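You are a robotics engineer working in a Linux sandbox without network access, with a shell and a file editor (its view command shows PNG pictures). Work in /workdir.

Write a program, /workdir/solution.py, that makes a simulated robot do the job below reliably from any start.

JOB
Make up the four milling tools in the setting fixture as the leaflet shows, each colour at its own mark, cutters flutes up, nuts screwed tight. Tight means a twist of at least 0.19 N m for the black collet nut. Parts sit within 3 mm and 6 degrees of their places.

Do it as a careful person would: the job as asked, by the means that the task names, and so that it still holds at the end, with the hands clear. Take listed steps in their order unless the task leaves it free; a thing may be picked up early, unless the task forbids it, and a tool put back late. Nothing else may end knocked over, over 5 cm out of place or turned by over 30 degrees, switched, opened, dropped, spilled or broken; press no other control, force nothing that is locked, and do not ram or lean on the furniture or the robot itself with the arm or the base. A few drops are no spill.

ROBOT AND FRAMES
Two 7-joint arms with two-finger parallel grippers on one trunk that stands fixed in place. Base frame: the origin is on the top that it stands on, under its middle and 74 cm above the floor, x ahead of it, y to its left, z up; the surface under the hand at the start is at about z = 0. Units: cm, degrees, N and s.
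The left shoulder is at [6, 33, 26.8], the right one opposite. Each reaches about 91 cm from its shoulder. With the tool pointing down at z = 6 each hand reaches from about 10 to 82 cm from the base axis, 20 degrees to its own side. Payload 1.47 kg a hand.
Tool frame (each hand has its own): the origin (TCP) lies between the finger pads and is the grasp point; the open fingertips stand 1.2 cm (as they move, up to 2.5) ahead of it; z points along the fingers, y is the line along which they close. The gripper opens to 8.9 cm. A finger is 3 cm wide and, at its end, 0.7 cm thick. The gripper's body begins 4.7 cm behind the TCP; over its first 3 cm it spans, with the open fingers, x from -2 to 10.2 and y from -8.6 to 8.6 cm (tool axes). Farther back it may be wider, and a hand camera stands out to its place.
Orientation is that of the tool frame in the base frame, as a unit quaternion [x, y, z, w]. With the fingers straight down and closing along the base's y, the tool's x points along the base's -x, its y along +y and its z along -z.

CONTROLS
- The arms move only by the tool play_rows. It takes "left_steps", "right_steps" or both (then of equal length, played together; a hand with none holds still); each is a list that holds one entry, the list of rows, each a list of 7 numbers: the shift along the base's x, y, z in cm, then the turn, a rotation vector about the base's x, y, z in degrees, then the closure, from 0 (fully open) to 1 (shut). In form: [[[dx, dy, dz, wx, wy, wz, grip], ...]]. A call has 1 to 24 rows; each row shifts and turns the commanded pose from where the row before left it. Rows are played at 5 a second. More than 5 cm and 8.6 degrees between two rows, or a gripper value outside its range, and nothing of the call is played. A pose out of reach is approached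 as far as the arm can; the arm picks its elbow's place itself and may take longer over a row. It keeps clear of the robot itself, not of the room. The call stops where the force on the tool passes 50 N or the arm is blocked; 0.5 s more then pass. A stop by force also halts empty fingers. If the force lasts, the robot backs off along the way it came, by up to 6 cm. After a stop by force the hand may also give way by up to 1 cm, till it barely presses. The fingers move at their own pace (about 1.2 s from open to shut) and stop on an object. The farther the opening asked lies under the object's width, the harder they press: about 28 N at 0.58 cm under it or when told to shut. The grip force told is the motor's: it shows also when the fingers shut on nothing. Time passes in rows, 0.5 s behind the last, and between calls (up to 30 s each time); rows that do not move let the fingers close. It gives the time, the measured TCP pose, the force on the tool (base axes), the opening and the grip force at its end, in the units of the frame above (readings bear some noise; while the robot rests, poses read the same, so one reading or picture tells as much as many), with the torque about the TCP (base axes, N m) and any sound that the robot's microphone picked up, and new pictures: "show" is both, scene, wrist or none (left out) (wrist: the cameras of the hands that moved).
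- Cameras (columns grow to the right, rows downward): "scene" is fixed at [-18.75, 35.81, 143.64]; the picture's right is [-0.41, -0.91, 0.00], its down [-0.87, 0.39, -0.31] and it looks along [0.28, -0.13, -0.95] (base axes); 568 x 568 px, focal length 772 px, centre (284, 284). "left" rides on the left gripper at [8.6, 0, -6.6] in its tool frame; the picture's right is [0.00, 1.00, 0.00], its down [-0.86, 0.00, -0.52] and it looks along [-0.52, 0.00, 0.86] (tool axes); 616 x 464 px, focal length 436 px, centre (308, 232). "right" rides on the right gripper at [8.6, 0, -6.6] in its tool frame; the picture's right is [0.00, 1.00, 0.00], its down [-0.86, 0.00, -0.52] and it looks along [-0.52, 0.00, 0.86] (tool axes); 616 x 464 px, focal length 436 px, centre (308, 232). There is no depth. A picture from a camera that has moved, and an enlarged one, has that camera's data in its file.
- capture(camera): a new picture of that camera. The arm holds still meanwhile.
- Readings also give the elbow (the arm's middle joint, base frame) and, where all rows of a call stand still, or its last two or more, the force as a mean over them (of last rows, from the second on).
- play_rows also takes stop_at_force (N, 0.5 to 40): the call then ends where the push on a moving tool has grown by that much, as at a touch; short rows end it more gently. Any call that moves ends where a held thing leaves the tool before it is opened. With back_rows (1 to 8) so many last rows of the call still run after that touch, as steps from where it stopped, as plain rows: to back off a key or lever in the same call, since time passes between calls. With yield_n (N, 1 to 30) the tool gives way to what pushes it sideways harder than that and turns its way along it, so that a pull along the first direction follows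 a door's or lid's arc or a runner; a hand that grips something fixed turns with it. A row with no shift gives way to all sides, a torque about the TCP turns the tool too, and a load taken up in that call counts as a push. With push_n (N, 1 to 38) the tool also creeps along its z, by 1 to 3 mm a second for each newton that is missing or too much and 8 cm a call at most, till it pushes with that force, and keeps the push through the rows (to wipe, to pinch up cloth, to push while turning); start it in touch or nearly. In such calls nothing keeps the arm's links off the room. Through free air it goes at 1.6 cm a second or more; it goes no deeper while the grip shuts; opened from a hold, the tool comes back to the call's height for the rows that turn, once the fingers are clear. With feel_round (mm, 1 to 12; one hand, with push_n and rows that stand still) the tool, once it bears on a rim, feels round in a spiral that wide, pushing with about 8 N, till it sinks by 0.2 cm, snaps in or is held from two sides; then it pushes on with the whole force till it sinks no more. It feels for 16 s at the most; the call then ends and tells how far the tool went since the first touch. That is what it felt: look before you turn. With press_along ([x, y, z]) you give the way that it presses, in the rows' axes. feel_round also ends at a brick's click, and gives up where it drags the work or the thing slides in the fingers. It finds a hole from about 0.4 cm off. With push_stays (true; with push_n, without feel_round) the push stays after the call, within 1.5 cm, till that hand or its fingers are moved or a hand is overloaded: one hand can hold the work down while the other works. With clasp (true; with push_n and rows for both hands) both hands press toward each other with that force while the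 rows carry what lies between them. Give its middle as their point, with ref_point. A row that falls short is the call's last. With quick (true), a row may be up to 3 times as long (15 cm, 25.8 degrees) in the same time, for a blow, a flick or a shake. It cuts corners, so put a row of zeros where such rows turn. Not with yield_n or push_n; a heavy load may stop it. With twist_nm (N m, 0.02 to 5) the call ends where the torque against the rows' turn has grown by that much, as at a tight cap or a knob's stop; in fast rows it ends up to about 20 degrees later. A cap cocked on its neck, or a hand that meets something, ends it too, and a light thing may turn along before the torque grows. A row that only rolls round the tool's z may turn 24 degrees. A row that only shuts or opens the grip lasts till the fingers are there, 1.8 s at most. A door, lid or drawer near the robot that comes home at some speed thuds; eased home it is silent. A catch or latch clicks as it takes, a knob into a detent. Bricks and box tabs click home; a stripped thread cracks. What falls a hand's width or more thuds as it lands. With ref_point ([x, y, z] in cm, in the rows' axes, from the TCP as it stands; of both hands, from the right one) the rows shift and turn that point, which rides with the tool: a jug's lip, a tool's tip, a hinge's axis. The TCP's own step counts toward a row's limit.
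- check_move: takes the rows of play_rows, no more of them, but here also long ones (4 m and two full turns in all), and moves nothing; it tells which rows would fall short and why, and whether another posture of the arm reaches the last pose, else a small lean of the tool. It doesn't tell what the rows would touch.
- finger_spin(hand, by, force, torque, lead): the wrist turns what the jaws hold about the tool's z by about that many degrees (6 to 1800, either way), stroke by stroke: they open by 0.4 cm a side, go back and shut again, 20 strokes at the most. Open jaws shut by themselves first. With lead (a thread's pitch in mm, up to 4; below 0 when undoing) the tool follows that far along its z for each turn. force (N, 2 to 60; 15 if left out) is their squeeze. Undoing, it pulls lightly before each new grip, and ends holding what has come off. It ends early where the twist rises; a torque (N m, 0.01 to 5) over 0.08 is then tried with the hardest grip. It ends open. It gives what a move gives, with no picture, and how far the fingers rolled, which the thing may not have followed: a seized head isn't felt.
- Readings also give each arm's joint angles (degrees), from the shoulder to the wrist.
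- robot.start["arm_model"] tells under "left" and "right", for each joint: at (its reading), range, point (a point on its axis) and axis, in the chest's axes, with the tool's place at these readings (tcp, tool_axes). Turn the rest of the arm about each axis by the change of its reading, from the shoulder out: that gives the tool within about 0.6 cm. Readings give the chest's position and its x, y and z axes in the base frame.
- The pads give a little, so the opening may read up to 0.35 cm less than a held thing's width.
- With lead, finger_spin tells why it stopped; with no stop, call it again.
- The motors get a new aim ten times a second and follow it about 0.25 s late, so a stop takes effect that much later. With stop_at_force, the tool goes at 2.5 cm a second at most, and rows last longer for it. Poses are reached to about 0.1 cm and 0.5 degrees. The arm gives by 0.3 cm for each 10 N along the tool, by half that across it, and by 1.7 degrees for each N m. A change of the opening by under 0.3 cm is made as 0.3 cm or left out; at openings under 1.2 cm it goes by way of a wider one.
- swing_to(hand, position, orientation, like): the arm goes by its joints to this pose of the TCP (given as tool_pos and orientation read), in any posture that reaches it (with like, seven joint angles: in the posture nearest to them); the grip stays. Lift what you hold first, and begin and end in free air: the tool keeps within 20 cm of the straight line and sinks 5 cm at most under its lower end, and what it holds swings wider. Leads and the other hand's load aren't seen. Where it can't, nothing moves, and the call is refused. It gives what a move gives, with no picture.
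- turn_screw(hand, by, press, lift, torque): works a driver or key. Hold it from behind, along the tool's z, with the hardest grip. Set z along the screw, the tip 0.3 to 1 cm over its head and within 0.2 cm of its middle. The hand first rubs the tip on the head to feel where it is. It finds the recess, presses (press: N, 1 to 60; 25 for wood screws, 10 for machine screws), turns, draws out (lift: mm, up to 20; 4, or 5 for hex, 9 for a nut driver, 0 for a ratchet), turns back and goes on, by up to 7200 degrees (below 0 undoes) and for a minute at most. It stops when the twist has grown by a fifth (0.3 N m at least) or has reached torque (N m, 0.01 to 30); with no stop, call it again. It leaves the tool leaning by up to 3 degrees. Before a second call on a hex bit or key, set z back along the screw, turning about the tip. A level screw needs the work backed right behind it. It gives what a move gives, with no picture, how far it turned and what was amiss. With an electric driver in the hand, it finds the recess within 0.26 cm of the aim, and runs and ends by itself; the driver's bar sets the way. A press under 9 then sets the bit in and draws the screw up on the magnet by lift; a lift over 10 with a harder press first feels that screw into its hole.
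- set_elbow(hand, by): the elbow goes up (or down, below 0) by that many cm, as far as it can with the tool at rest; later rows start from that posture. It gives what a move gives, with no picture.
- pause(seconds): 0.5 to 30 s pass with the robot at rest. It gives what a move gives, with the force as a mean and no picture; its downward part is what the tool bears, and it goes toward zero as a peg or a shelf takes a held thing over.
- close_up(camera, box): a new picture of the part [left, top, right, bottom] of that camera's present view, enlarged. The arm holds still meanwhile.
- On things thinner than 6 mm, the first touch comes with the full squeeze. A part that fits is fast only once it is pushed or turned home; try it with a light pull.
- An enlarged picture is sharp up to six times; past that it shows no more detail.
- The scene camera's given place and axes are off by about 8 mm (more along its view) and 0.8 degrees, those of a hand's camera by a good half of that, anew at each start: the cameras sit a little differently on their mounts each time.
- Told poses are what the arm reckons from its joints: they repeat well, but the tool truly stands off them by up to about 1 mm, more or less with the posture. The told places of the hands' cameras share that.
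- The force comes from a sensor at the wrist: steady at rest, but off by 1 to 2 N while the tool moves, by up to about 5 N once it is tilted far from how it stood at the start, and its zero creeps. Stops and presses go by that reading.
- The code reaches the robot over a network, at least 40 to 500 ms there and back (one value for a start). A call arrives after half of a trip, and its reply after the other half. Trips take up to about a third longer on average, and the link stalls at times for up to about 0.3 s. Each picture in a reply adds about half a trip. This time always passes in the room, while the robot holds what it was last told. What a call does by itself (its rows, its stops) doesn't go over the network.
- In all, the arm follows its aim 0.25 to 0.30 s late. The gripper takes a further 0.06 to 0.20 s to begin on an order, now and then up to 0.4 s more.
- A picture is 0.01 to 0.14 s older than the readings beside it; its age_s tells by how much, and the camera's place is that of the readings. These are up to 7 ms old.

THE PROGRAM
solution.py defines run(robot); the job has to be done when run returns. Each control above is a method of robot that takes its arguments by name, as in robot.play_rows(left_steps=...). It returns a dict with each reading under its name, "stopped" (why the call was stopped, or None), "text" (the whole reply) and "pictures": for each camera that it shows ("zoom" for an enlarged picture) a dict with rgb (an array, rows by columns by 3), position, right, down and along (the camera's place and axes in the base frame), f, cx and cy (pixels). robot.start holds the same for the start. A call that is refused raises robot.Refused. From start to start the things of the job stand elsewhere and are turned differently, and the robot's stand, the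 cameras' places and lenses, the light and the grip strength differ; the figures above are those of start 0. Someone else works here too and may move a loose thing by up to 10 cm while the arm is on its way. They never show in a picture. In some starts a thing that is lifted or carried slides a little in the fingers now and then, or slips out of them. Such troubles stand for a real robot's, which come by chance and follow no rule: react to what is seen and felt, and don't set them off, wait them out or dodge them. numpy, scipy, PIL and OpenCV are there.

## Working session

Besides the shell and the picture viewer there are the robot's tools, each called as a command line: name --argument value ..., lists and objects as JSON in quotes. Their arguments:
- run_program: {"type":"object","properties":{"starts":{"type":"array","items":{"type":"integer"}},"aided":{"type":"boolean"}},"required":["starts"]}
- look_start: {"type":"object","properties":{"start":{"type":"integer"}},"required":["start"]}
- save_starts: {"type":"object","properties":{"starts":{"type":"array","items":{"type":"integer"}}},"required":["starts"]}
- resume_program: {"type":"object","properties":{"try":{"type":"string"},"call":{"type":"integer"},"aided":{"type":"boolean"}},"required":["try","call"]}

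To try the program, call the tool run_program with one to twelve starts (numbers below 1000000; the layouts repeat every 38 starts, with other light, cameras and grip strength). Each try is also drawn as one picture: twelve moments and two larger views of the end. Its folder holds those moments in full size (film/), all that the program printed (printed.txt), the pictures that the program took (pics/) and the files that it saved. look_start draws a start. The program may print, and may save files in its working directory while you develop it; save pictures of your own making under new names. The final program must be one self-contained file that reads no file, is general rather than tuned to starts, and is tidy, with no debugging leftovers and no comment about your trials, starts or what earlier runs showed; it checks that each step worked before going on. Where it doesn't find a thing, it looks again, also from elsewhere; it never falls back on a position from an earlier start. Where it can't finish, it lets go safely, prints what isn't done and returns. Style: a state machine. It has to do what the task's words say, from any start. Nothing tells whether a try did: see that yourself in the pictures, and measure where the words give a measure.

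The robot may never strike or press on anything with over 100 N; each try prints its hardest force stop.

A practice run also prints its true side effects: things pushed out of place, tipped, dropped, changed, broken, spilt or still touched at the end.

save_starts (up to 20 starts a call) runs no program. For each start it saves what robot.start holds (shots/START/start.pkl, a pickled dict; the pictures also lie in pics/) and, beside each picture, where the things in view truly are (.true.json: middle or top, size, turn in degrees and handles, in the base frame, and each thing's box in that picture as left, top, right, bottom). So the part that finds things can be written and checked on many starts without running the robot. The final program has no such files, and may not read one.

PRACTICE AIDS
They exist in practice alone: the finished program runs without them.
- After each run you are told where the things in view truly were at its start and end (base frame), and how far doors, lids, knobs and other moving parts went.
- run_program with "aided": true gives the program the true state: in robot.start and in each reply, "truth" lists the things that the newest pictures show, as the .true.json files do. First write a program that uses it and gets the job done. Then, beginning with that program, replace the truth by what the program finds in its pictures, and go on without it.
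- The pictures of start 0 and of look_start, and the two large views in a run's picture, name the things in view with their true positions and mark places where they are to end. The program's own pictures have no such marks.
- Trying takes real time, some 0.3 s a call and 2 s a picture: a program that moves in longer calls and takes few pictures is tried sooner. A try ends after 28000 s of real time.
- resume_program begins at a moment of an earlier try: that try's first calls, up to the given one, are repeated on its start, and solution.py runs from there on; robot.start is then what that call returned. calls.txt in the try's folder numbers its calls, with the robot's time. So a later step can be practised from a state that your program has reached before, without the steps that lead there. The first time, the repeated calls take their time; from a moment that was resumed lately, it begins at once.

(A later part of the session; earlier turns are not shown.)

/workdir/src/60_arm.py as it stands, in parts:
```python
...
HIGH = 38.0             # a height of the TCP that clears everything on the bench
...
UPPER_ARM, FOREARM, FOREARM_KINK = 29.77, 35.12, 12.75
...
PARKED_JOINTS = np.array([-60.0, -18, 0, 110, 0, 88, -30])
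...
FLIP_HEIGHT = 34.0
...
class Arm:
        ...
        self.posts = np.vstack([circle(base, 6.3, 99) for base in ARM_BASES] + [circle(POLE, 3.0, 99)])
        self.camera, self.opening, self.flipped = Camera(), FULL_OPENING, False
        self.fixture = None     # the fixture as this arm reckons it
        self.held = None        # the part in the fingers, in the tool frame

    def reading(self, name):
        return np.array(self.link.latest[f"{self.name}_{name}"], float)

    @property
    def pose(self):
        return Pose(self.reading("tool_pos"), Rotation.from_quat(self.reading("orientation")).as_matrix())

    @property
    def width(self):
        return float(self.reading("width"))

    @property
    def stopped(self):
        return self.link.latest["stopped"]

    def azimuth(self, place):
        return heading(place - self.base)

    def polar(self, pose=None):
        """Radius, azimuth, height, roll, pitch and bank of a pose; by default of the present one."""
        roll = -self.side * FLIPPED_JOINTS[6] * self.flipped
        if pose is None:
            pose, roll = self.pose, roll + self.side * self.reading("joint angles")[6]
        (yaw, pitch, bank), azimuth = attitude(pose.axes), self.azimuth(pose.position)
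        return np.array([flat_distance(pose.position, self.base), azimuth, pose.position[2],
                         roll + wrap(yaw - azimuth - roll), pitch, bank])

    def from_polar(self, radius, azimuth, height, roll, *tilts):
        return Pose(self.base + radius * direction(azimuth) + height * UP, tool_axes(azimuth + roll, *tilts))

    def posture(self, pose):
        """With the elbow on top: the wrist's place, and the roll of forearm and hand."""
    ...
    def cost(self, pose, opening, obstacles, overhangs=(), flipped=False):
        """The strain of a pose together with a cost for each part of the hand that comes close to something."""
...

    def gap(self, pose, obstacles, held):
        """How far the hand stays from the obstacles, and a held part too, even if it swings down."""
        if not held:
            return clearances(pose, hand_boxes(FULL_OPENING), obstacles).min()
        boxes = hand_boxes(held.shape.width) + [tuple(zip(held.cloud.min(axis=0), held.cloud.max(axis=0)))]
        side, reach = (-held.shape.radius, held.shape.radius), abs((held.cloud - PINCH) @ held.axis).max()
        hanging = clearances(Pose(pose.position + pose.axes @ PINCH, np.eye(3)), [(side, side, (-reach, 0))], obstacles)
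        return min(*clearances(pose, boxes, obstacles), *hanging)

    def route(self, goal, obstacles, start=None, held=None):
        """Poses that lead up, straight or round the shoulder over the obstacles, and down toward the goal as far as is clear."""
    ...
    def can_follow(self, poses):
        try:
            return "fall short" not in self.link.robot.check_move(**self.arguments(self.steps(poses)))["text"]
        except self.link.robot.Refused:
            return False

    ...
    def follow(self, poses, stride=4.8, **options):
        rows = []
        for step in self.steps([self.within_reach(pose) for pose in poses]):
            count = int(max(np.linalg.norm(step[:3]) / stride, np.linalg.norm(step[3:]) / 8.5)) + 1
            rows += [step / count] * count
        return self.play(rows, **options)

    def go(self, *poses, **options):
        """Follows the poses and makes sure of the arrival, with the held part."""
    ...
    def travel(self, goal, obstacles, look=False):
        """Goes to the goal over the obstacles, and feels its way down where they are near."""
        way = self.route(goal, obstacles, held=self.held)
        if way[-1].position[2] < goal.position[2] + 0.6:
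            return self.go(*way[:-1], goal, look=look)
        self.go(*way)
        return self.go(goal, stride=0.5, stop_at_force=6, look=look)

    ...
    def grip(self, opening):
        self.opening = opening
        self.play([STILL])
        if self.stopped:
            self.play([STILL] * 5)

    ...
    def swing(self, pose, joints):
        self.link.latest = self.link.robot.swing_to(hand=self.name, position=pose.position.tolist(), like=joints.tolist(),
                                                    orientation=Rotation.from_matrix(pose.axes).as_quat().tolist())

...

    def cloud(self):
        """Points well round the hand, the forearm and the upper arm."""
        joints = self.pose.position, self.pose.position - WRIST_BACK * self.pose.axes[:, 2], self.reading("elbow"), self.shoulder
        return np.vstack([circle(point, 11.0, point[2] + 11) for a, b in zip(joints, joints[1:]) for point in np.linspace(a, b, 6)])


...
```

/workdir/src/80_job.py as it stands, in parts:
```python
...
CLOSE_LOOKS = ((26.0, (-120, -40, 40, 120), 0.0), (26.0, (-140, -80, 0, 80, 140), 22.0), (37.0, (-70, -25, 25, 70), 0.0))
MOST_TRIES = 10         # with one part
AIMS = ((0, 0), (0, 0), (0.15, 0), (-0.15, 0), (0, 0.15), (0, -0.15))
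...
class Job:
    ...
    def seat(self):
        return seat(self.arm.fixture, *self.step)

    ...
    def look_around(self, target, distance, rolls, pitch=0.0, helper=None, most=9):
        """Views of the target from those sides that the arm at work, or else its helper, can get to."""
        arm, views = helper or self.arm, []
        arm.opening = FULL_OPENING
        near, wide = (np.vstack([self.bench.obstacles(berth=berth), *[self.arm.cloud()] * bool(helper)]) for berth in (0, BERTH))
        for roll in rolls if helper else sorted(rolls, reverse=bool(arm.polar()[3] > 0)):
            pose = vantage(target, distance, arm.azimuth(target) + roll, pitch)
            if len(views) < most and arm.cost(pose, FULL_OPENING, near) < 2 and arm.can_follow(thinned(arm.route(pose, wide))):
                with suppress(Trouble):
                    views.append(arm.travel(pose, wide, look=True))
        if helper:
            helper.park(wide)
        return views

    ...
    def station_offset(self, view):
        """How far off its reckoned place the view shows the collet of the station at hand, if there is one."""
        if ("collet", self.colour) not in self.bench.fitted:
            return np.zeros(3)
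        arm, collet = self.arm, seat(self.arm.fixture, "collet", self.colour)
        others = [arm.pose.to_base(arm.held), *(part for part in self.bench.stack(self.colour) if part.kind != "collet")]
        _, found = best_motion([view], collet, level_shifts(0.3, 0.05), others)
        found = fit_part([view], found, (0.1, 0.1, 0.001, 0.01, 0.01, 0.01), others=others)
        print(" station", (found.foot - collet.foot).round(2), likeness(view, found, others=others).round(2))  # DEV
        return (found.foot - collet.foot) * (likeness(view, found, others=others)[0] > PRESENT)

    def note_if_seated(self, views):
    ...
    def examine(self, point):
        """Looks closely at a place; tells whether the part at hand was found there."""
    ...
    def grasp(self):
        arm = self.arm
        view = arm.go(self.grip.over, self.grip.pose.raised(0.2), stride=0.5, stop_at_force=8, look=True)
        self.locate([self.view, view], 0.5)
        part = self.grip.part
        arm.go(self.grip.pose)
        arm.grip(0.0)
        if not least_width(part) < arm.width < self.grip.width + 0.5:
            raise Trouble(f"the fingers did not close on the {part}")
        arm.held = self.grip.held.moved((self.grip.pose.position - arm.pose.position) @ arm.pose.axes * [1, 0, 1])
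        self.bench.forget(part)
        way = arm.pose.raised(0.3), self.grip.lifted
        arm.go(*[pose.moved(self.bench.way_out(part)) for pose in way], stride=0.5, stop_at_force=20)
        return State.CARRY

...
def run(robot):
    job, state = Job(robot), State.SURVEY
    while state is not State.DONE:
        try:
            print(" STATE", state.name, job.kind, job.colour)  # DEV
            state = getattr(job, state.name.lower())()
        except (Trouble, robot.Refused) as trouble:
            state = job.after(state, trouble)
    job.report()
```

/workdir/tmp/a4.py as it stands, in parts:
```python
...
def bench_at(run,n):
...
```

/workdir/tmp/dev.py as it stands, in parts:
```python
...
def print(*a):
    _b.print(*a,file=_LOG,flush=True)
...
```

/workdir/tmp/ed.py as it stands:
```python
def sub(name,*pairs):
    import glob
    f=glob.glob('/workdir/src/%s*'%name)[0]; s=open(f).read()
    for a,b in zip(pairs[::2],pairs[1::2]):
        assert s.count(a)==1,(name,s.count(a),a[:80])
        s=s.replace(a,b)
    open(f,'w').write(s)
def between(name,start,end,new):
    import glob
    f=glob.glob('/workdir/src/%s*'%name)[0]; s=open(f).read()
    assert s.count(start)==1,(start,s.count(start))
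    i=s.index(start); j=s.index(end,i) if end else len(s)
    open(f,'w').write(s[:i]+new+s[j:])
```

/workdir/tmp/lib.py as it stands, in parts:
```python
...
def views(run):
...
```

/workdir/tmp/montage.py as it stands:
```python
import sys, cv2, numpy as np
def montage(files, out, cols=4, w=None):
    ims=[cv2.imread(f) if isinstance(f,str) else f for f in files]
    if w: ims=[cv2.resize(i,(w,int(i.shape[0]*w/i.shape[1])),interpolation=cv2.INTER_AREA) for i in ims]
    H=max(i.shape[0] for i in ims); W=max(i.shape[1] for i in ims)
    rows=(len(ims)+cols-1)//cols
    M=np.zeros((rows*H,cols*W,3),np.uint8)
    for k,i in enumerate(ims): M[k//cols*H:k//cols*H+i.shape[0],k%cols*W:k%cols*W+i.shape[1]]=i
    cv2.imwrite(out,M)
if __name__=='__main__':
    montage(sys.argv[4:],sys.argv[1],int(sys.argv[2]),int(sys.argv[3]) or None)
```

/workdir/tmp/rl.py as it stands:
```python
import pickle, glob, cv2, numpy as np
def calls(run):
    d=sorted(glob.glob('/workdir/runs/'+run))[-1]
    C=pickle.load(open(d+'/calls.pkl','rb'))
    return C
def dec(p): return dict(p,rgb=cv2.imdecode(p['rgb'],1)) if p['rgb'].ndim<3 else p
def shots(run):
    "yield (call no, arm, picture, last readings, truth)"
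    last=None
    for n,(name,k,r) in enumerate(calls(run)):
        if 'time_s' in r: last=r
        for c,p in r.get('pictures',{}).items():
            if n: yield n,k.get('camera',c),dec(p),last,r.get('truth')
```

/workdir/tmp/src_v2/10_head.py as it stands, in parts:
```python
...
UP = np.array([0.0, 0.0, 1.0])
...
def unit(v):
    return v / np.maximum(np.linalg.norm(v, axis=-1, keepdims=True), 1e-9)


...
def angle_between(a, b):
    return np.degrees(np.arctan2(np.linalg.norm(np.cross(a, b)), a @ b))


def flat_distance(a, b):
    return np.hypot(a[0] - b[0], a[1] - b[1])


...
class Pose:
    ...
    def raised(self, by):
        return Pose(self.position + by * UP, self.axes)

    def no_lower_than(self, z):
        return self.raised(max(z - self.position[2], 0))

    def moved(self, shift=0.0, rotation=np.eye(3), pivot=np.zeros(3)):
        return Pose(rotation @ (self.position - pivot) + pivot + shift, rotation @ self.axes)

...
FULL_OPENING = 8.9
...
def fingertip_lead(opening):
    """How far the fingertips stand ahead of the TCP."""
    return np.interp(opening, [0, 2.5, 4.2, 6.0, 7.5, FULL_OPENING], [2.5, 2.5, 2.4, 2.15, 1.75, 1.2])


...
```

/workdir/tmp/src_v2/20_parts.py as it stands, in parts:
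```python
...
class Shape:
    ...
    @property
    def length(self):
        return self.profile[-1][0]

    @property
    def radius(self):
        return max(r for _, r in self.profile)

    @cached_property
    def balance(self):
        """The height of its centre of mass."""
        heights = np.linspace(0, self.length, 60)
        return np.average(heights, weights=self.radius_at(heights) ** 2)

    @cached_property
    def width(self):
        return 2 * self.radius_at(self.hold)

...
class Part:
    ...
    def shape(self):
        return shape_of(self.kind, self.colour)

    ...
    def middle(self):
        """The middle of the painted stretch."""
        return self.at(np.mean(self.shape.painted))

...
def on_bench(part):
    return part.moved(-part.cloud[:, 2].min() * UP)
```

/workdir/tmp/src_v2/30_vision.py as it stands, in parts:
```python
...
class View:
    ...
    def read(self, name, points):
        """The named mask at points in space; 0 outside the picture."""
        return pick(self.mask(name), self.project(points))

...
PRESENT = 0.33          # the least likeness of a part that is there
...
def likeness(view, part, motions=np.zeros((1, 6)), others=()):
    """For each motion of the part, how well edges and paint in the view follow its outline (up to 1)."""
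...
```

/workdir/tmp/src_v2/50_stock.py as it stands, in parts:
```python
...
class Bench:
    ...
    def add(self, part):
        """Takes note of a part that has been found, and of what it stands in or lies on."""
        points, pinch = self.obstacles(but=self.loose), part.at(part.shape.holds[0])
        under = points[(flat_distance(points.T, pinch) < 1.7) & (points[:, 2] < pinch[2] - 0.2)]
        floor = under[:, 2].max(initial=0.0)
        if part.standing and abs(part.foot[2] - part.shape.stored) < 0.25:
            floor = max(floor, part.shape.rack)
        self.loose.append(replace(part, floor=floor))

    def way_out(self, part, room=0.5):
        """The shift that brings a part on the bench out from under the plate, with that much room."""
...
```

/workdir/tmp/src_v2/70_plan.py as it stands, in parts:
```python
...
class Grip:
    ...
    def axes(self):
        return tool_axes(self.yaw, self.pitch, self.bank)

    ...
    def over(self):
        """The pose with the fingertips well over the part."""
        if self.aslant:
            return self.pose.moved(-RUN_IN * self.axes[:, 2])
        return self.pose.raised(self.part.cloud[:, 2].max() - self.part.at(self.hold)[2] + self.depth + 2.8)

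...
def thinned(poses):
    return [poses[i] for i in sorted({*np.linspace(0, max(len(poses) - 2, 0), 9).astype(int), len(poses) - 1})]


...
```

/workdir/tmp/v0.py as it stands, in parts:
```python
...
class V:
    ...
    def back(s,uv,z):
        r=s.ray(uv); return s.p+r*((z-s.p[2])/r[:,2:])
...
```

```bash
cd /workdir; sed -n '/^def draw_paint/,/^def find_held/p' src/30_vision.py; cd tmp; cat > e4.py <<'E'
from lib import *
V=views('040_start270'); ims=[]
for x in V:
    if 430<x['n']<452 or 746<x['n']<754:
        print(x['n'],x['cam'],x['state'],[(t['centre'],t['tilt']) for t in x['r']['truth'] if t['name']==x['colour']+' milling cutter'])
        if x['state'] in('carry','inspect','insert'):
            ims.append(cv2.resize(x['view'].rgb[...,::-1],None,fx=.7,fy=.7))
while len(ims)%3: ims.append(ims[0]*0)
cv2.imwrite('o.png',np.vstack([np.hstack(ims[i:i+3]) for i in range(0,len(ims),3)]))
E
python3 e4.py; awk '/#432 /,/#444 /' ../runs/040_start270/log.txt | grep -v "^  #" | cut -c1-175
```

```text
def draw_paint(view, part):
    """The part's paint as the view should show it."""
    shape, canvas, pieces = part.shape, view.blank(), []
    rings = part.rings(shape.profile + ((shape.length, shape.bores[1]),), 28)
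    eye_height = (view.eye - part.foot) @ part.axis
    for i, ((h0, _), (h1, _)) in enumerate(zip(shape.profile, shape.profile[1:])):
        if h1 > h0:
            painted = shape.painted[0] <= h0 and h1 <= shape.painted[1]
            pieces.append((abs(np.clip(eye_height, h0, h1) - eye_height), rings[i:i + 2], painted))
    if eye_height > shape.length and part.kind == "collet":
        pieces.append((0.0, rings[-1], False))
    for _, points, painted in sorted(pieces, key=lambda piece: -piece[0]):
        view.fill(canvas, points, int(painted))
    return canvas


def overlap(view, part, reach):
    """The best agreement (0 to 1) of drawn and seen paint within reach cm, and the part shifted there.

    The agreement is None where the view does not show enough of that place.
    """
    scale = view.scale_at(part.middle)
    slack = int(min(reach * scale, 220)) + 1
    pixel = view.project(part.middle)
    if scale > 120 or (pixel < -slack).any() or (pixel > view.size + slack).any():
        return None, part
    drawn = draw_paint(view, part)
    area = int(drawn.sum())
    if area < 12:
        return None, part
    rim = int(0.35 * scale) + 2
    left, top, width, height = cv2.boundingRect(drawn)

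    def cut(image, margin):
        padded = cv2.copyMakeBorder(image, *[margin] * 4, cv2.BORDER_CONSTANT)
        return padded[top:top + height + 2 * margin, left:left + width + 2 * margin].astype(np.float32)

    template = cut(drawn, rim)
    surround = cv2.dilate(template, cv2.getStructuringElement(cv2.MORPH_ELLIPSE, (2 * rim + 1,) * 2))
    seen, free = cut(view.mask(part.colour), rim + slack), cut(view.mask("free"), rim + slack)
    both, shown, near = (cv2.matchTemplate(image, kernel, cv2.TM_CCORR)
                         for image, kernel in ((seen, template), (free, template), (seen, surround)))
    enough = shown > 0.7 * area
    if not enough.any():
        return None, part
    agreement = enough * both / np.maximum((shown + area) / 2 + near - both, 1)
    row, column = np.unravel_index(agreement.argmax(), agreement.shape)
    place = view.on_level(pixel + [column - slack, row - slack], part.middle[2])
    return float(agreement[row, column]), part.moved(place - part.middle)


def bare_outline(view, part, others):
    """The part's outline, less what the others hide and what lies under its floor."""
    points, tangents = part.outline(view.eye)
    seen = points[:, 2] > part.floor - 0.1
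    for other in others:
        seen &= ~other.hides(points, view.eye)
    seen[0] = True
    return points[seen], tangents[seen]


def part_edges(view, part, reach, others):
    return Edges(view, *bare_outline(view, part, others), draw_paint(view, part), view.mask(part.colour), reach)


def likeness(view, part, motions=np.zeros((1, 6)), others=()):
    """For each motion of the part, how well edges and paint in the view follow its outline (up to 1)."""
    points, tangents = bare_outline(view, part, others)
    pixels, normals = view.project_edge(points, tangents)
    drawn, seen = draw_paint(view, part), view.mask(part.colour)
    side = pick(drawn, pixels + 1.6 * normals) - pick(drawn, pixels - 1.6 * normals)
    turns = Rotation.from_rotvec(-motions[:, 3:], degrees=True).as_matrix()
    pixels, normals = view.project_edge((points - part.middle) @ turns + part.middle + motions[:, None, :3], tangents @ turns)
    free, grain, (cosine, sine) = pick(view.mask("free"), pixels), sample(view.grain, pixels), normals.transpose(2, 0, 1)
    edge = grain[..., 0] * (cosine ** 2 - sine ** 2) + grain[..., 1] * 2 * sine * cosine
    paint = (pick(seen, pixels + 2.5 * normals) - pick(seen, pixels - 2.5 * normals)) * side
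    edge = (edge * free).sum(axis=1) / np.maximum(free.sum(axis=1), len(side) / 2)
    paint = (paint * free).sum(axis=1) / np.maximum(free @ abs(side), 1 + abs(side).sum() / 2)
    return 0.6 * edge + 0.4 * paint


def best_motion(views, part, motions, others=()):
    """The likeness and the part after that one of the motions which suits the views best.

    A motion is a shift and a rotation vector about the part's middle.
    """
    scores = np.sqrt(np.mean([np.maximum(likeness(view, part, motions, others), 0) ** 2 for view in views], axis=0))
    best = motions[scores.argmax()]
    return scores.max(), part.moved(best[:3], turn(best[3:]), part.middle)


def level_shifts(reach, spacing=0.1):
    return np.pad(box_points((-reach, reach), (-reach, reach), (0, 0), spacing)[::2], ((0, 0), (0, 3)))


def sightings(views, kind, colour):
    """Points where lines of sight to that paint meet, as (number of views, point), the surest first."""
    rays = [unit(np.reshape([view.ray(pixel) for pixel in seeds(view, kind, colour)], (-1, 3))) for view in views]
    heights, slack, found = np.arange(-0.8, 17, 0.15), 0.3 + 0.4 * shape_of(kind, colour).radius, []
    for view, own in zip(views, rays):
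        for ray in own:
            points = view.eye + np.outer((heights - view.eye[2]) / min(ray[2], -0.05), ray)
            support = -abs(heights - 1.2) / 80
            for other, its in zip(views, rays):
                gaps = np.linalg.norm(np.cross((points - other.eye)[:, None], its), axis=2)
                support += np.exp(-(gaps.min(axis=1, initial=99) / slack) ** 2)
            found.append((support.max(), points[support.argmax()]))
    return sorted(found, key=lambda pair: -pair[0])


def best_pose(views, rivals, freedom=np.ones(6), basis=np.eye(3)):
    """Refines rival poses of a part and gives the best with its likeness.

    freedom tells how freely it shifts along and turns about the axes of basis.
    """
    scatter = ((np.random.default_rng(0).normal(size=(120, 6)) * freedom).reshape(-1, 3) @ basis.T).reshape(-1, 6)
    scatter[0] = 0
    shift = 0.1 + 0.15 * rivals[0].shape.width / 2
    for spreads, keep in (([(shift, 0), (0, 8)], 12), ([(shift, 0), (0, 6), (shift / 2, 2)], 4), ([(shift / 2, 4), (0.05, 2)], 4)):
        for spread in spreads:
            scored = [best_motion(views, part, scatter * np.repeat(spread, 3)) for part in rivals]
            rivals = [part for _, part in sorted(scored, key=lambda pair: -pair[0])]
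        rivals = rivals[:keep]
    fitted = [fit_part(views, part, np.repeat((0.3, 5), 3) * freedom, basis) for part in rivals]
    return max((best_motion(views, part, scatter[:1]) for part in fitted), key=lambda pair: pair[0])


def find_pose(views, kind, colour, point):
    """The pose of a part that lies anyhow, with its paint near the point."""
    middle = np.mean(shape_of(kind, colour).painted)
    axes = [turn(tilt * direction(yaw)) @ UP for tilt, count in ((0, 1), (28, 6), (56, 12), (85, 20), (115, 12), (180, 1))
            for yaw in np.arange(count) * 360 / count]
    return best_pose(views, [Part(kind, colour, point + lift * UP - middle * axis, axis)
                             for axis in axes for lift in ((-0.8, 0.0, 0.8, 1.6) if abs(axis[2]) > 0.99 else (0.0,))])[1]


def find_held(views, held, hold):
435 left carry [([29.0, 28.5, 20.1], 0)]
438 right inspect [([29.0, 28.5, 20.1], 0)]
444 left insert [([29.9, 28.3, 20.3], 31)]
448 right inspect [([29.9, 28.3, 20.3], 31)]
748 left carry [([28.9, 19.4, 20.0], 0)]
751 right inspect [([28.9, 19.4, 20.0], 0)]
 STATE CARRY cutter red
 firm 0.42
 STATE INSPECT cutter red
 station [-0.52  0.07 -0.  ] [0.67]
 station [-0.06 -0.04 -0.  ] [0.86]
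 held red cutter [ 0.42 -0.  ] [0.5  0.05] [-1.03 -0.09  3.55] 30.5 [27.5  28.81 20.52] 30.8
 STATE INSERT cutter red
 station [-0.52  0.07 -0.  ] [0.67]
 proud -0.42 False
```

View /workdir/tmp/o.png

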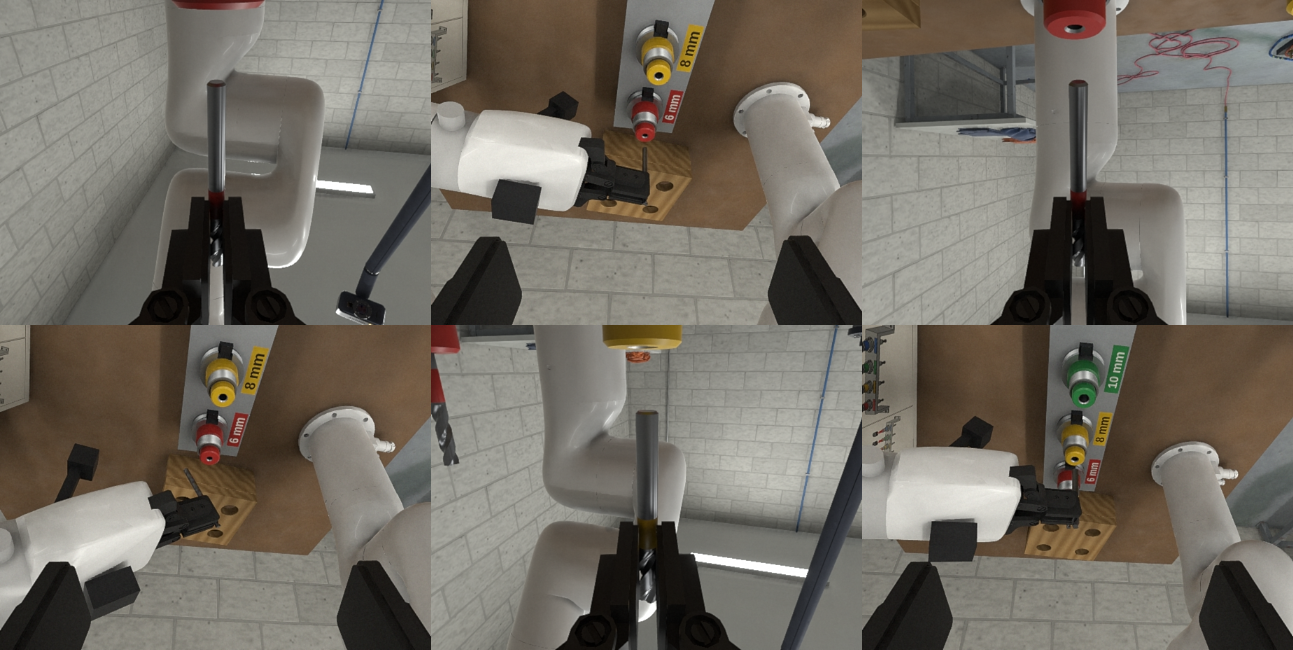

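```bash
cd /workdir; cp -r src tmp/src_v3; cat > tmp/x.py <<'E'
from ed import *
sub('80','''        """How far off its reckoned place the view shows the collet of the station at hand, if there is one."""
        if ("collet", self.colour) not in self.bench.fitted:
            return np.zeros(3)
        arm, collet = self.arm, seat(self.arm.fixture, "collet", self.colour)
''','''        """How far off its reckoned place the collet of the station at hand is, if the view shows it from above."""
        arm, collet = self.arm, seat(self.arm.fixture, "collet", self.colour)
        if ("collet", self.colour) not in self.bench.fitted or angle_between(view.eye - collet.middle, UP) > 60:
            return np.zeros(3)
''','''        return (found.foot - collet.foot) * (likeness(view, found, others=others)[0] > PRESENT)
''','''        sure = likeness(view, found, others=others)[0] > PRESENT and flat_distance(found.foot, collet.foot) < 0.35
        return (found.foot - collet.foot) * sure
''')
E
cd tmp; python3 x.py; cd ..; cat runs/03[59]_*/log.txt runs/040_*/log.txt | grep '^ station' | python3 -c "
import sys,re,numpy as np
v=np.array([[float(x) for x in re.findall(r'-?\d+\.?\d*',l)] for l in sys.stdin]); d=np.hypot(v[:,0],v[:,1]); ok=v[:,3]>0.3
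print(len(v),np.percentile(d[ok],[50,90,95,98,99,100]).round(2)); print([(round(a,2),b) for a,b in zip(d.tolist(),v[:,3].tolist()) if a>0.2])"; grep -n "^PRESENT" src/*; python3 tmp/sm.py '040_start285' 300;  python3 tmp/sm.py '040_start295' 300
```

```text
383 [0.08 0.25 0.33 0.5  0.58 0.66]
[(0.36, 0.19), (0.36, 0.19), (0.36, 0.19), (0.21, 0.87), (0.21, 0.83), (0.29, 0.78), (0.29, 0.78), (0.29, 0.78), (0.35, 0.62), (0.52, 0.67), (0.52, 0.67), (0.28, 0.7), (0.28, 0.7), (0.43, 0.73), (0.43, 0.73), (0.28, 0.73), (0.28, 0.73), (0.58, 0.51), (0.58, 0.51), (0.25, 0.82), (0.25, 0.82), (0.21, 0.83), (0.21, 0.83), (0.33, 0.74), (0.33, 0.74), (0.21, 0.83), (0.21, 0.83), (0.26, 0.78), (0.26, 0.78), (0.5, 0.56), (0.23, 0.62), (0.31, 0.56), (0.25, 0.57), (0.42, 0.52), (0.2, 0.84), (0.2, 0.84), (0.2, 0.84), (0.2, 0.26), (0.2, 0.26), (0.21, 0.23), (0.25, 0.58), (0.25, 0.58), (0.25, 0.58), (0.28, 0.53), (0.28, 0.53), (0.28, 0.53), (0.33, 0.72), (0.31, 0.28), (0.31, 0.28), (0.31, 0.28), (0.5, 0.68), (0.5, 0.68), (0.5, 0.68), (0.36, 0.06), (0.36, 0.06), (0.36, 0.06), (0.66, 0.55), (0.66, 0.55), (0.66, 0.55), (0.38, 0.3), (0.5, 0.7), (0.52, 0.27), (0.34, 0.33), (0.42, -0.03), (0.42, -0.03), (0.42, -0.03)]
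src/30_vision.py:186:PRESENT = 0.33          # the least likeness of a part that is there
== 040_start285
#45 rhol X (24,57,10 t76) L5 h7.9 w5.0 p6>-70 i pr1.1 #94 !release: is not seen in its place (29,28,8 t0) R0 h9.5 w3.6 p2>-0 pr-0.1
#148 bhol X (21,40,2 t75) L26 h5.2 w6.2 p10b-7>lay #186 !grasp: the force on the tool changed by as (22,40,2 t75) L27 h5.2 w6.2 p5b-7>lay #216 !carry: has left the fingers (15,46,2 t75) #237 !approach: no hand can take to its place (15,46,2 t75) L29 h5.2 w7.0 p-5b7>lay #262 !carry: has left the fingers (16,46
#283 rcol X (29,28,12 t0)
#303 ycol X (29,20,12 t0)
#338 rcut X (27,40,0 t90) L20 h4.0 w0.6 p10>lay L12 h4.0 w8.0 p-0>lay #422 !approach: no hand can take to its place (44,59,0 t90) #433 !approach: no hand can take to its place (44,59,0 t90)
#436 ycut X (44,-13,3 t90) L6 h6.0 w0.8 p21>-70 i pr-0.6 i pr-0.1
#496 gcut X (39,7,0 t90) L9 h6.0 w1.0 p10>-80 i pr-0.0
#579 gnut X #728 !search: did not get there #732 !approach: did not get there #736 !approach: did not get there #740 !approach: did not get there #744 !approach: did not get there #748 !approach: did not get there #752 !approach: did not get there #756 !approach: did not get there #760 !approach: did not get 
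#763 bnut #764 !finish: did not get there #766 !finish: did not get there #768 !finish: did not get there
#769; swings; 12; Not done: blue holder not fitted, blue collet not fitted, red cutter not fitted, blue cutter not fitted, red n
== 040_start295
#43 rhol X (37,39,13 t31) L2 h7.9 w5.0 p1>-30 i pr1.9
#102 ghol X (42,-13,2 t75) L4 h7.9 w5.0 p6>-70 #142 !carry: has left the fingers (40,-14,2 t76) L5 h7.9 w5.0 p6>-70 i pr1.4 #187 !release: is not seen in its place (29,0,8 t0) L0 h9.5 w3.6 p0>0 pr-0.0
#211 bhol i pr0.9
#230 rcol X (46,-4,2 t0) L1 h2.7 w2.5 p-1>-0 pr0.1
#280 ycol X (32,-28,4 t0) L0 h2.7 w2.5 p-0>0 i pr-0.0
#345 bcol X (33,-35,2 t0) R0 h2.7 w2.5 p-0>-0 pr-0.0
#386 rcut X (35,5,0 t90) L36 h4.0 w8.0 p35>lay #427 !grasp: the fingers did not close on  (35,1,0 t90) L23 h4.0 w8.0 p-20>lay #450 !grasp: the fingers did not close on  (46,-1,0 t90) L17 h4.0 w8.0 p0>lay #489 !grasp: the force on the tool changed by as (46,-1,0 t90) R18 h4.0 w8.0 p-0>lay #524 !grasp: the forc
#615 ycut X (44,-14,0 t90) L8 h6.0 w0.8 p10>-80 i pr2.8 i pr3.1 i pr3.4 i pr-0.0
#685 gcut X (52,-30,6 t16) R1 h6.0 w1.0 p-16>-0 i pr0.1
#733 bcut X (29,-8,15 t0)
#772 ynut X R2 h1.3 w4.2 p-20>-20 pr0.1
#986 gnut X R16 h1.3 w3.6 p-10>lay #1020 !grasp: the force on the tool changed by as L12 h1.3 w4.2 p31b25>-60 #1041 !grasp: did not get there R16 h1.3 w4.2 p-41b-25>50 i pr0.1
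#1082 bnut #1082 !approach: no hand can take to its place R17 h1.3 w4.2 p-30>lay R6 h1.3 w4.2 p-21>70 #1139 !carry: has left the fingers L22 h1.3 w4.5 p-30b7>lay #1176 !search: did not get there #1180 !search: did not get there #1184 !search: did not get there #1188 !finish: did not get there #1190 !finish: di
#1193; swings; 7; #449 passed its limit at 50; #1038 leant on something, up to 7 N; #1039 leant on something, up to 16 N; #1040 leant on something, up to 18 N; #1041 leant on something, up to 4 N; #1045 leant on something, up to 17 N; #1046 leant on something, up to 4 N; Not done: blue nut not fitted, blue nut not tight
```

```bash
cd /workdir; f(){ awk "/#$2 /,/#$3 /" runs/040_start$1/log.txt | awk '/examine|plan |truth|locate|^[a-z]/{print;next} /STATE/{g=/GRASP/;next} g' | sed 's/ Tz [^ ]*//; s/ j [^ ]*//' | cut -c1-140; }; f 295 400 560; f 270 365 392
```

```text
 examine red cutter [34.91  5.05  0.26] 91 [0.68 0.63 0.61 0.06]
 plan red cutter [36.26  1.29  0.35] 91 0.0 left cost 36.4 hold 4.0 w 8.0 [-160.   35.    0.] [-90.  35.   0.] [ 41. -21.   0.]  ASLANT
 locate red cutter 0.64 [-0.04  0.04  0.  ]
  #424 19 l 1048.5 35.07,5.09,2.35 yp -159.9,34.8 F 0.8,-1.1,0.6 w 8.89 0.0
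 locate red cutter 0.61 [-0.04  0.04  0.  ]
  #425 1 l 1049.7 34.97,5.18,2.16 yp -160.4,35.0 F 0.5,-0.7,0.4 w 8.89 0.0
  #426 1 l 1051.9 35.54,5.1,2.93 yp -160.2,34.3 F 1.8,0.2,9.2 w 3.08 2.4 stopped in row 1 (left hand): the held thing left the tool; the com
  #427 5 l 1053.0 35.45,5.17,2.87 yp -160.2,34.3 F 0.2,-0.7,1.4 w 0.0 19.3 stopped in row 1 (left hand): the held thing left the tool; the c
grasp: the fingers did not close on the red cutter
  #428 capture scene 
 truth red milling cutter [35.0, 1.0, 0.3] 9.0 90
 examine red cutter [34.98  0.9   0.33] 92 [0.71 0.7  0.66 0.05]
 plan red cutter [35.6  -3.05  0.47] 92 0.0 left cost 23.4 hold 4.0 w 8.0 [  9. -20.   0.] [ 30. -20.   0.] [13. 49.  0.]  ASLANT
 locate red cutter 0.58 [0.04 0.04 0.  ]
  #447 19 l 1096.7 34.79,0.88,2.25 yp 8.9,-19.9 F 0.6,-0.5,0.2 w 8.89 0.0
 locate red cutter 0.49 [ 0.04 -0.04  0.  ]
  #448 1 l 1097.8 34.77,0.88,2 yp 9.3,-20.0 F 0.5,-0.8,0.1 w 8.89 0.0
  #449 1 l 1100.6 35.12,0.77,2.82 yp 9.5,-19.3 F -0.3,-0.7,1.7 w 0.0 17.2 stopped in row 1 (left hand): the force on the tool passed its lim
  #450 5 l 1102.3 35.18,0.76,2.82 yp 9.5,-19.3 F 0.4,-1.1,0.6 w 0.0 16.7
grasp: the fingers did not close on the red cutter
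  #451 capture scene 
 truth red milling cutter [46.2, -1.3, 0.3] -173.0 90
 examine red cutter [46.27 -1.34  0.33] 90 [0.75 0.65 0.29]
 plan red cutter [46.74 -5.31  0.33] 90 0.0 left cost 17.4 hold 4.0 w 8.0 [-173.    0.    0.] [-180.   -0.    0.] [14. -6.  0.]  
 locate red cutter 0.71 [-0.04  0.04  0.  ]
  #489 10 l 1185.6 46.17,-1.39,3.65 yp -173.3,-0.1 F 1,-1,0.4 w 8.89 0.0 stopped in row 7 (left hand): the force on the tool changed by as m
grasp: stopped in row 7 (left hand): the force on the tool changed by as much as was asked; the commanded pose now lies on the row's line, a
  #490 capture scene 
 truth red milling cutter [46.3, -1.3, 0.3] -173.0 90
 examine red cutter [46.1  -0.22 -0.08] 76 [0.63 0.37 0.09]
 examine red cutter [46.32 -1.34  0.35] 90 [0.6  0.59 0.58 0.49 0.44 0.42 0.38 0.14]
 plan red cutter [46.8  -5.31  0.38] 90 0.0 right cost 18.5 hold 4.0 w 8.0 [-173.   -0.    0.] [-180.   -0.    0.] [14. -6.  0.]  
 locate red cutter 0.77 [-0.04  0.04  0.  ]
  #524 10 r 1275.8 46.26,-1.23,2.66 yp -173.0,-0.2 F -0.7,-0.1,-1.1 w 8.89 0.1 stopped in row 8 (right hand): the force on the tool changed 
grasp: stopped in row 8 (right hand): the force on the tool changed by as much as was asked; the commanded pose now lies on the row's line, 
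  #525 capture scene 
 truth red milling cutter [46.3, -1.3, 0.3] -173.0 90
 examine red cutter [46.31 -1.3   0.36] 90 [0.65 0.57 0.13]
 plan red cutter [46.77 -5.28  0.39] 90 0.0 left cost 17.9 hold 4.0 w 8.0 [-173.   -0.    0.] [-90.  -0.   0.] [ 41. -21.   0.]  
 locate red cutter 0.62 [-0.04  0.04  0.  ]
  #543 10 l 1325.0 46.25,-1.41,1.96 yp -173.1,-0.4 F -2.8,-0.1,5 w 8.93 0.2
 locate red cutter 0.59 [-0.04  0.04  0.  ]
  #544 1 l 1326.2 46.34,-1.15,1.46 yp -172.9,0.2 F -0.4,-0.7,0.7 w 8.89 0.0
  #545 1 l 1328.2 46.45,-1.23,1.65 yp -173.5,-0.1 F 0.9,-0.1,3.7 w 8.02 22.9
  #546 4 l 1329.7 46.27,-1.3,3.03 yp -173.3,0.0 F 0.4,-0.7,0.5 w 8.02 23.3
 examine red cutter [34.16 18.3   0.26] 90 [ 0.72  0.72  0.7  -0.03]
 plan red cutter [35.18 14.43  0.28] 90 0.0 left cost 26.7 hold 4.0 w 8.0 [ 15. -30.   0.] [ 90. -30.   0.] [43. 36.  0.]  ASLANT
 locate red cutter 0.68 [-0.04 -0.04  0.  ]
  #387 19 l 934.2 34.41,18.47,2.34 yp 14.5,-29.8 F -1.4,-0.2,-0.4 w 8.87 0.1
 locate red cutter 0.65 [0.04 0.04 0.  ]
  #388 1 l 935.2 34.43,18.37,2.15 yp 14.5,-30.3 F -1.6,-0.3,-0.6 w 8.87 0.0
  #389 1 l 937.3 34.88,18.28,2.96 yp 14.6,-29.7 F -1.1,0.3,5.9 w 2.75 2.1 stopped in row 1 (left hand): the held thing left the tool; the co
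  #390 5 l 938.9 34.81,18.27,2.89 yp 14.6,-29.8 F -2.4,0.3,1.5 w 0.0 20.6
grasp: the fingers did not close on the red cutter
  #391 capture scene 
 truth red milling cutter [34.4, 14.2, 0.3] 8.0 90
```

```bash
cd /workdir; awk '/#385 /,/#435 /' runs/040_start285/log.txt | grep -v "^  #\|STATE" | cut -c1-150 | head -20; cd tmp; cat > e5.py <<'E'
from a4 import *
for run,n in (('040_start285',421),('040_start275',406),('040_start285',236)):
    C=calls(run)
    b,arms,k,c=bench_at(run,n)
    import re
    L_=open('../runs/'+run+'/log.txt').read(); i=L_.index('#%d '%(n+1)); print(re.findall(r' examine.*',L_[:i+400])[-1])
    print(b.leaflet,b.fixture,[(r.min(0),r.max(0)) for r in b.racks],[(str(p),p.foot) for p in b.loose if p.kind=='nut'])
E
python3 e5.py; python3 - <<'E'
import cv2,numpy as np
cv2.imwrite('/workdir/tmp/o.png',np.hstack([cv2.imread('/workdir/runs/040_start%d/film.png'%s)[600:,120:520] for s in (285,275)]))
E
```

```text
 examine red cutter [44.04 59.11  0.26] 92 [0.69 0.65 0.65 0.62]
 plan red cutter [42.16 62.64  0.38] 92 0.0 left cost 11.9 hold 4.0 w 8.0 [28. -0.  0.] [0. 0. 0.] [44. 58.  0.]  
 locate red cutter 0.61 [-0.04 -0.04  0.  ]
 locate red cutter 0.58 [-0.04 -0.04  0.  ]
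 examine red cutter [44.05 59.19  0.21] 90 [0.72 0.69 0.65 0.64]
approach: no hand can take the red cutter to its place
 truth red milling cutter [44.1, 59.1, 0.3] -180.0 90
 examine red cutter [44.07 59.18  0.2 ] 90 [0.71 0.7  0.66 0.6 ]
approach: no hand can take the red cutter to its place
 truth red milling cutter [44.1, 59.1, 0.3] -180.0 90
 examine red cutter [44.05 59.19  0.21] 90 [0.72 0.69 0.65 0.64]
Frame(origin=array([43.26, 22.26,  0.  ]), yaw=np.float64(1.6494566686515113)) Fixture(origin=array([29.07, 15.04,  7.8 ]), yaw=np.float64(0.049456668651511215)) [(array([12.76, 42.41,  7.8 ]), array([32.73, 62.43,  7.8 ])), (array([ 30.82, -28.78,   1.8 ]), array([36.81, -7.36,  1.8 ])), (array([ 43.14, -31.6 ,   2.8 ]), array([53.45, -9.63,  2.8 ]))] [('black nut', array([ 22.29, -19.24,  -0.  ])), ('black nut', array([11.94, -1.9 , -0.  ])), ('black nut', array([ 11.37, -15.07,  -0.  ])), ('black nut', array([ 25.39, -25.23,  -0.  ]))]
 examine red cutter [32.72 23.64  0.19] 91 [0.72 0.7  0.08 0.05]
Frame(origin=array([45.41, 11.56, -0.  ]), yaw=np.float64(-2.0834615798683043)) Fixture(origin=array([29.02, 14.98,  7.8 ]), yaw=np.float64(-0.08346157986830405)) [(array([27.74, 40.87,  7.8 ]), array([47.87, 61.02,  7.8 ])), (array([ 29.06, -35.74,   1.8 ]), array([ 35.42, -14.2 ,   1.8 ])), (array([ 39.6 , -33.64,   2.8 ]), array([ 45.48, -12.11,   2.8 ]))] [('black nut', array([ 23.85, -11.59,  -0.  ])), ('black nut', array([ 16.55, -11.36,  -0.  ])), ('black nut', array([ 21.25, -28.66,  -0.  ])), ('black nut', array([ 14.69, -22.98,  -0.  ]))]
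 examine blue holder [14.89 45.69  2.1 ] 75 [0.55 0.5  0.46]
Frame(origin=array([43.26, 22.26,  0.  ]), yaw=np.float64(1.6494566686515113)) Fixture(origin=array([29.07, 15.04,  7.8 ]), yaw=np.float64(0.049456668651511215)) [(array([12.76, 42.41,  7.8 ]), array([32.73, 62.43,  7.8 ])), (array([ 30.82, -28.78,   1.8 ]), array([36.81, -7.36,  1.8 ])), (array([ 43.14, -31.6 ,   2.8 ]), array([53.45, -9.63,  2.8 ]))] [('black nut', array([ 22.29, -19.24,  -0.  ])), ('black nut', array([11.94, -1.9 , -0.  ])), ('black nut', array([ 11.37, -15.07,  -0.  ])), ('black nut', array([ 25.39, -25.23,  -0.  ]))]
```

View /workdir/tmp/o.png

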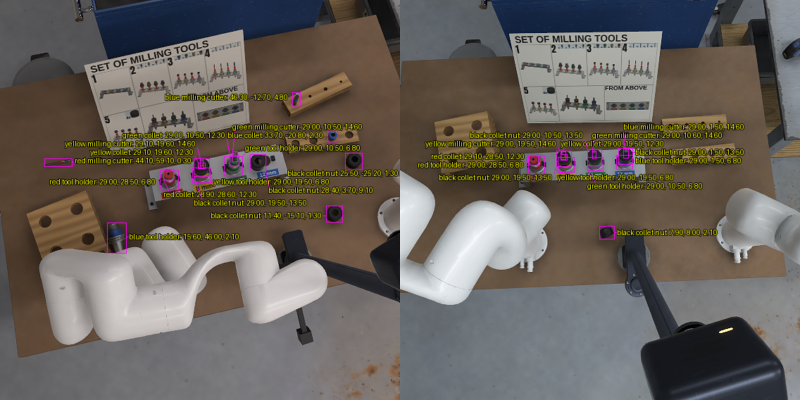

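```bash
cd /workdir; cat > tmp/x.py <<'E'
from ed import *
sub('50','''            floor = max(floor, part.shape.rack)
''','''            floor = max(floor, part.shape.rack)
        if part.kind == "cutter" and abs(part.tilt - 90) < 4 and abs(part.middle[2] - part.shape.radius - floor) < 0.3:
            part = on_bench(replace(part, axis=unit(part.axis * [1, 1, 0]))).moved(floor * UP)
''')
between('60','''    @property
    def twisted''','''    def cloud(self)''','''    @property
    def twisted(self):
        """Whether the elbow has left its place over the arm, or the forearm has rolled over."""
        joints = abs(self.reading("joint angles"))
        return self.flipped or joints[2] > 35 or joints[4] > 120

    def park(self, obstacles):
        """Goes out of the way. Where the arm is twisted or the rows fall short, it swings into its usual posture."""
        pose = self.from_polar(38.0, 60.0 * self.side, HIGH, -30.0 * self.side)
        if not self.flipped:
            with suppress(OutOfReach):
                self.travel(pose, obstacles)
                if not self.twisted:
                    return
        self.follow([self.pose.no_lower_than(FLIP_HEIGHT)], stride=2.0)
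        self.go(self.pose.no_lower_than(FLIP_HEIGHT - 6))
        self.swing(pose, PARKED_JOINTS)
        self.flipped = False

''')
sub('60','''    def gap(self, pose, obstacles, held):''','''    def at_ease(self, pose, obstacles):
        """Whether there is ample room at a pose. With something near its shoulder the arm does not lean far back."""
        reach = self.posture(pose)[0] - self.shoulder
        stretch = np.linalg.norm(reach)
        cosine = (stretch ** 2 + UPPER_ARM ** 2 - FOREARM ** 2) / (2 * stretch * UPPER_ARM)
        lean_back = np.degrees(np.arccos(np.clip(cosine, -1, 1))) - angle_between(reach, UP)
        cramped = np.linalg.norm(obstacles - self.shoulder, axis=1).min() < 17
        behind_pole = self.side * self.azimuth(pose.position) < -95
        return lean_back < (38 if cramped else 60) and not behind_pole and self.cost(pose, FULL_OPENING, obstacles) < 2

    def gap(self, pose, obstacles, held):''')
sub('80','''            if len(views) < most and arm.cost(pose, FULL_OPENING, near) < 2 and arm.can_follow(thinned(arm.route(pose, wide))):
                with suppress(Trouble):
                    views.append(arm.travel(pose, wide, look=True))
''','''            if len(views) < most and arm.at_ease(pose, near) and arm.can_follow(thinned(arm.route(pose, wide))):
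                with suppress(Trouble):
                    views.append(arm.travel(pose, wide, look=True))
                if arm.twisted and arm.reading("elbow")[2] < LOW_ELBOW:
                    arm.park(wide)
''','''MOST_TRIES = 10 ''','''LOW_ELBOW = 40.0
MOST_TRIES = 10 ''','''        arm.go(self.grip.pose)
        arm.grip(0.0)
''','''        arm.go(self.grip.pose)
        if self.grip.depth < 0.5:       # for so thin a part the fingertips first feel for what it lies on
            arm.follow([self.grip.pose.raised(-self.grip.sinking - 0.6)], stride=0.1, stop_at_force=3)
            arm.go(arm.pose.raised(self.grip.sinking + 0.03))
        arm.grip(0.0)
''','''        except (Trouble, robot.Refused) as trouble:''','''        except (Trouble, robot.Refused, ValueError, cv2.error) as trouble:    # the last two: a fit had nothing to go by''')
sub('70','''    @cached_property
    def depth(self):''','''    @property
    def sinking(self):
        """How far the fingertips go down as they close."""
        return (fingertip_lead(self.opening) - fingertip_lead(self.shut)) * self.axes[2, 2]

    @cached_property
    def depth(self):''')
E
cd tmp; python3 x.py; python3 mkres.py 040_start295:399 040_start270:360 040_start275:384 040_start285:412 040_start270:731 040_start276:175; cd ..; for a in 295:399 270:360 275:384 285:412 270:731 276:175; do grep -B6 -A2 "#${a#*:} " runs/040_start${a%:*}/log.txt | cut -c1-90; echo; done | head -70
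```

```text
040_start295:399 972.8 cutter red ['search']
040_start270:360 842.3 cutter red ['recover']
040_start275:384 1080.8 cutter red ['recover']
040_start285:412 1078.7 cutter red ['lay_down']
040_start270:731 1742.9 cutter yellow ['search']
040_start276:175 439.1 holder yellow ['search']
 STATE RECOVER cutter red
  #396 1 r 963.7 34.69,6.76,24.25 yp 54.3,0.2 F 0.1,-0.2,-0.9 Tz -0.01 w 3.61 0.0 j 26,4,2
  #397 3 r 965.1 34.68,6.76,25.49 yp 54.3,0.2 F 0,0,-1 Tz -0.01 w 3.61 0.1 j 26,3,29,109,-
 STATE CHOOSE cutter red
 STATE SEARCH cutter red
  #398 24 r 971.5 27,-54.48,36.44 yp -19.5,0.2 F 0,-0.1,-1 Tz -0.01 w 3.61 0.1 j -12,-38,-
  #399 3 r 972.8 25.02,-65.91,37.98 yp -29.8,-0.1 F 0.3,-0.5,-1.1 Tz -0.01 w 3.61 0.1 j -1
  #400 1 r 973.8 25.01,-65.86,38.02 yp -29.9,0.1 F 0,-0.2,-1 Tz 0.0 w 3.61 0.0 j -14,-24,-
  #401 swing_to r 975.5 25.01,-65.89,38.03 yp -29.9,0.1 F -0.2,-0.2,-0.9 Tz -0.01 w 3.61 0

 STATE CARRY cutter red
  #358 20 r 840.1 33.1,20.07,24.58 yp 62.9,10.0 F -0.6,0.3,0.2 Tz -0.04 w 1.6 0.0 j 15,27,
carry: CHAOS red cutter
  #359 capture scene 
 truth red milling cutter [34.2, 18.3, 0.3] 15.0 90
 STATE RECOVER cutter red
  #360 1 r 842.3 33,20.2,24.52 yp 63.1,10.0 F -0.3,0.2,-0.2 Tz -0.03 w 3.6 0.1 j 16,27,58,
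  #361 3 r 843.5 33.04,20.25,25.5 yp 62.9,10.0 F -0.2,0.4,0.6 Tz -0.03 w 3.6 0.0 j 16,26,5
 STATE CHOOSE cutter red

 STATE CARRY cutter red
  #382 22 r 1077.8 31.39,24.13,24.98 yp 66.1,9.8 F -0.1,0,-0.3 Tz -0.04 w 1.6 0.0 j 23,34,
carry: CHAOS red cutter
  #383 capture scene 
 truth red milling cutter [32.7, 23.6, 0.3] 12.0 90
 STATE RECOVER cutter red
  #384 1 r 1080.8 31.25,24.14,24.95 yp 66.1,9.6 F -0.1,-0.1,-0.2 Tz -0.03 w 3.6 0.1 j 24,3
  #385 3 r 1082.3 31.27,24.17,25.5 yp 66.1,9.6 F -0.2,-0.1,-0.3 Tz -0.03 w 3.6 0.0 j 24,34
 STATE CHOOSE cutter red

  #408 1 l 1069.5 44.08,59.13,1.69 yp 28.1,0.1 F -0.1,-0.3,0.7 Tz 0.01 w 8.0 25.4 j -36,20
  #409 4 l 1071.1 43.99,59.07,3.28 yp 28.0,0.1 F 0.1,-0.6,-0.1 Tz -0.01 w 8.0 25.4 j -36,1
 STATE CARRY cutter red
  #410 7 l 1073.1 44.09,59.02,8.36 yp -0.0,-0.1 F 0,-0.1,0.2 Tz 0.0 w 8.0 25.5 j -38,11,4,
  #411 9 l 1075.6 44.13,58.99,4.85 yp 0.1,-0.1 F -0.2,-0.4,0 Tz 0.01 w 8.0 25.1 j -38,16,3
 STATE LAY_DOWN cutter red
  #412 11 l 1078.7 44.13,59.12,1.7 yp -0.5,0.3 F -0.5,-0.3,1.3 Tz 0.01 w 8.0 25.1 j -38,20
  #413 1 l 1079.8 44.13,59.12,1.69 yp -0.5,0.3 F -0.1,-0.3,0.6 Tz 0.01 w 8.88 0.1 j -38,20
  #414 5 l 1081.4 44.11,59.14,6.34 yp -0.5,0.3 F -0.2,-0.5,0.1 Tz 0.0 w 8.88 0.1 j -38,14,

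  #727 1 r 1729.5 43.96,34.85,2.9 yp 89.8,39.6 F -0.5,0.9,0.7 Tz -0.08 w 2.75 0.1 j 41,63,
  #728 4 r 1731.0 43.97,34.89,6.27 yp 89.7,39.6 F -0.8,1.2,0.1 Tz -0.1 w 2.75 0.0 j 40,59,
 STATE CHOOSE cutter yellow
 STATE SEARCH cutter yellow
  #729 24 r 1736.5 30.47,-27.07,18.6 yp 43.3,24.6 F -0.5,0.5,0.4 Tz -0.08 w 2.75 0.1 j -17
  #730 24 r 1742.1 25.55,-63.27,37.14 yp -27.1,1.1 F -0.3,0.5,0.1 Tz -0.04 w 2.75 0.2 j -6
  #731 1 r 1742.9 24.94,-65.96,37.85 yp -30.1,0.3 F -0.5,0.6,-0.1 Tz -0.04 w 2.75 0.1 j -6
  #732 check_move  every row is in reach
  #733 20 l 1747.7 41.95,31.78,16.01 yp -115.0,-0.1 F 0.9,0.2,-0.7 Tz 0.02 w 8.84 0.0 j -1

  #169 14 l 427.1 24.96,65.96,38.07 yp 30.3,-0.1 F -0.3,0,0 Tz 0.0 w 8.88 0.1 j -55,-18,-4
  #170 check_move  every row is in reach
  #171 24 l 432.9 17.4,18.62,31.06 yp -126.6,9.9 F -0.2,-0.2,-0.1 Tz 0.01 w 8.88 0.1 j 12,
  #172 check_move  every row is in reach
  #173 10 l 435.9 25.76,18.12,31.15 yp -61.8,10.0 F -0.3,-0.1,-0.3 Tz 0.0 w 8.88 0.0 j -12
  #174 check_move  every row is in reach
  #175 11 l 439.1 29.76,26.1,31.12 yp 8.8,10.5 F -0.3,-0.3,-0.4 Tz 0.0 w 8.88 0.0 j -39,-7
  #176 check_move  every row is in reach
  #177 10 l 442.1 24.28,32.5,31.16 yp 73.4,9.8 F -0.1,0,-0.4 Tz 0.0 w 8.88 0.0 j -50,-79,2
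```

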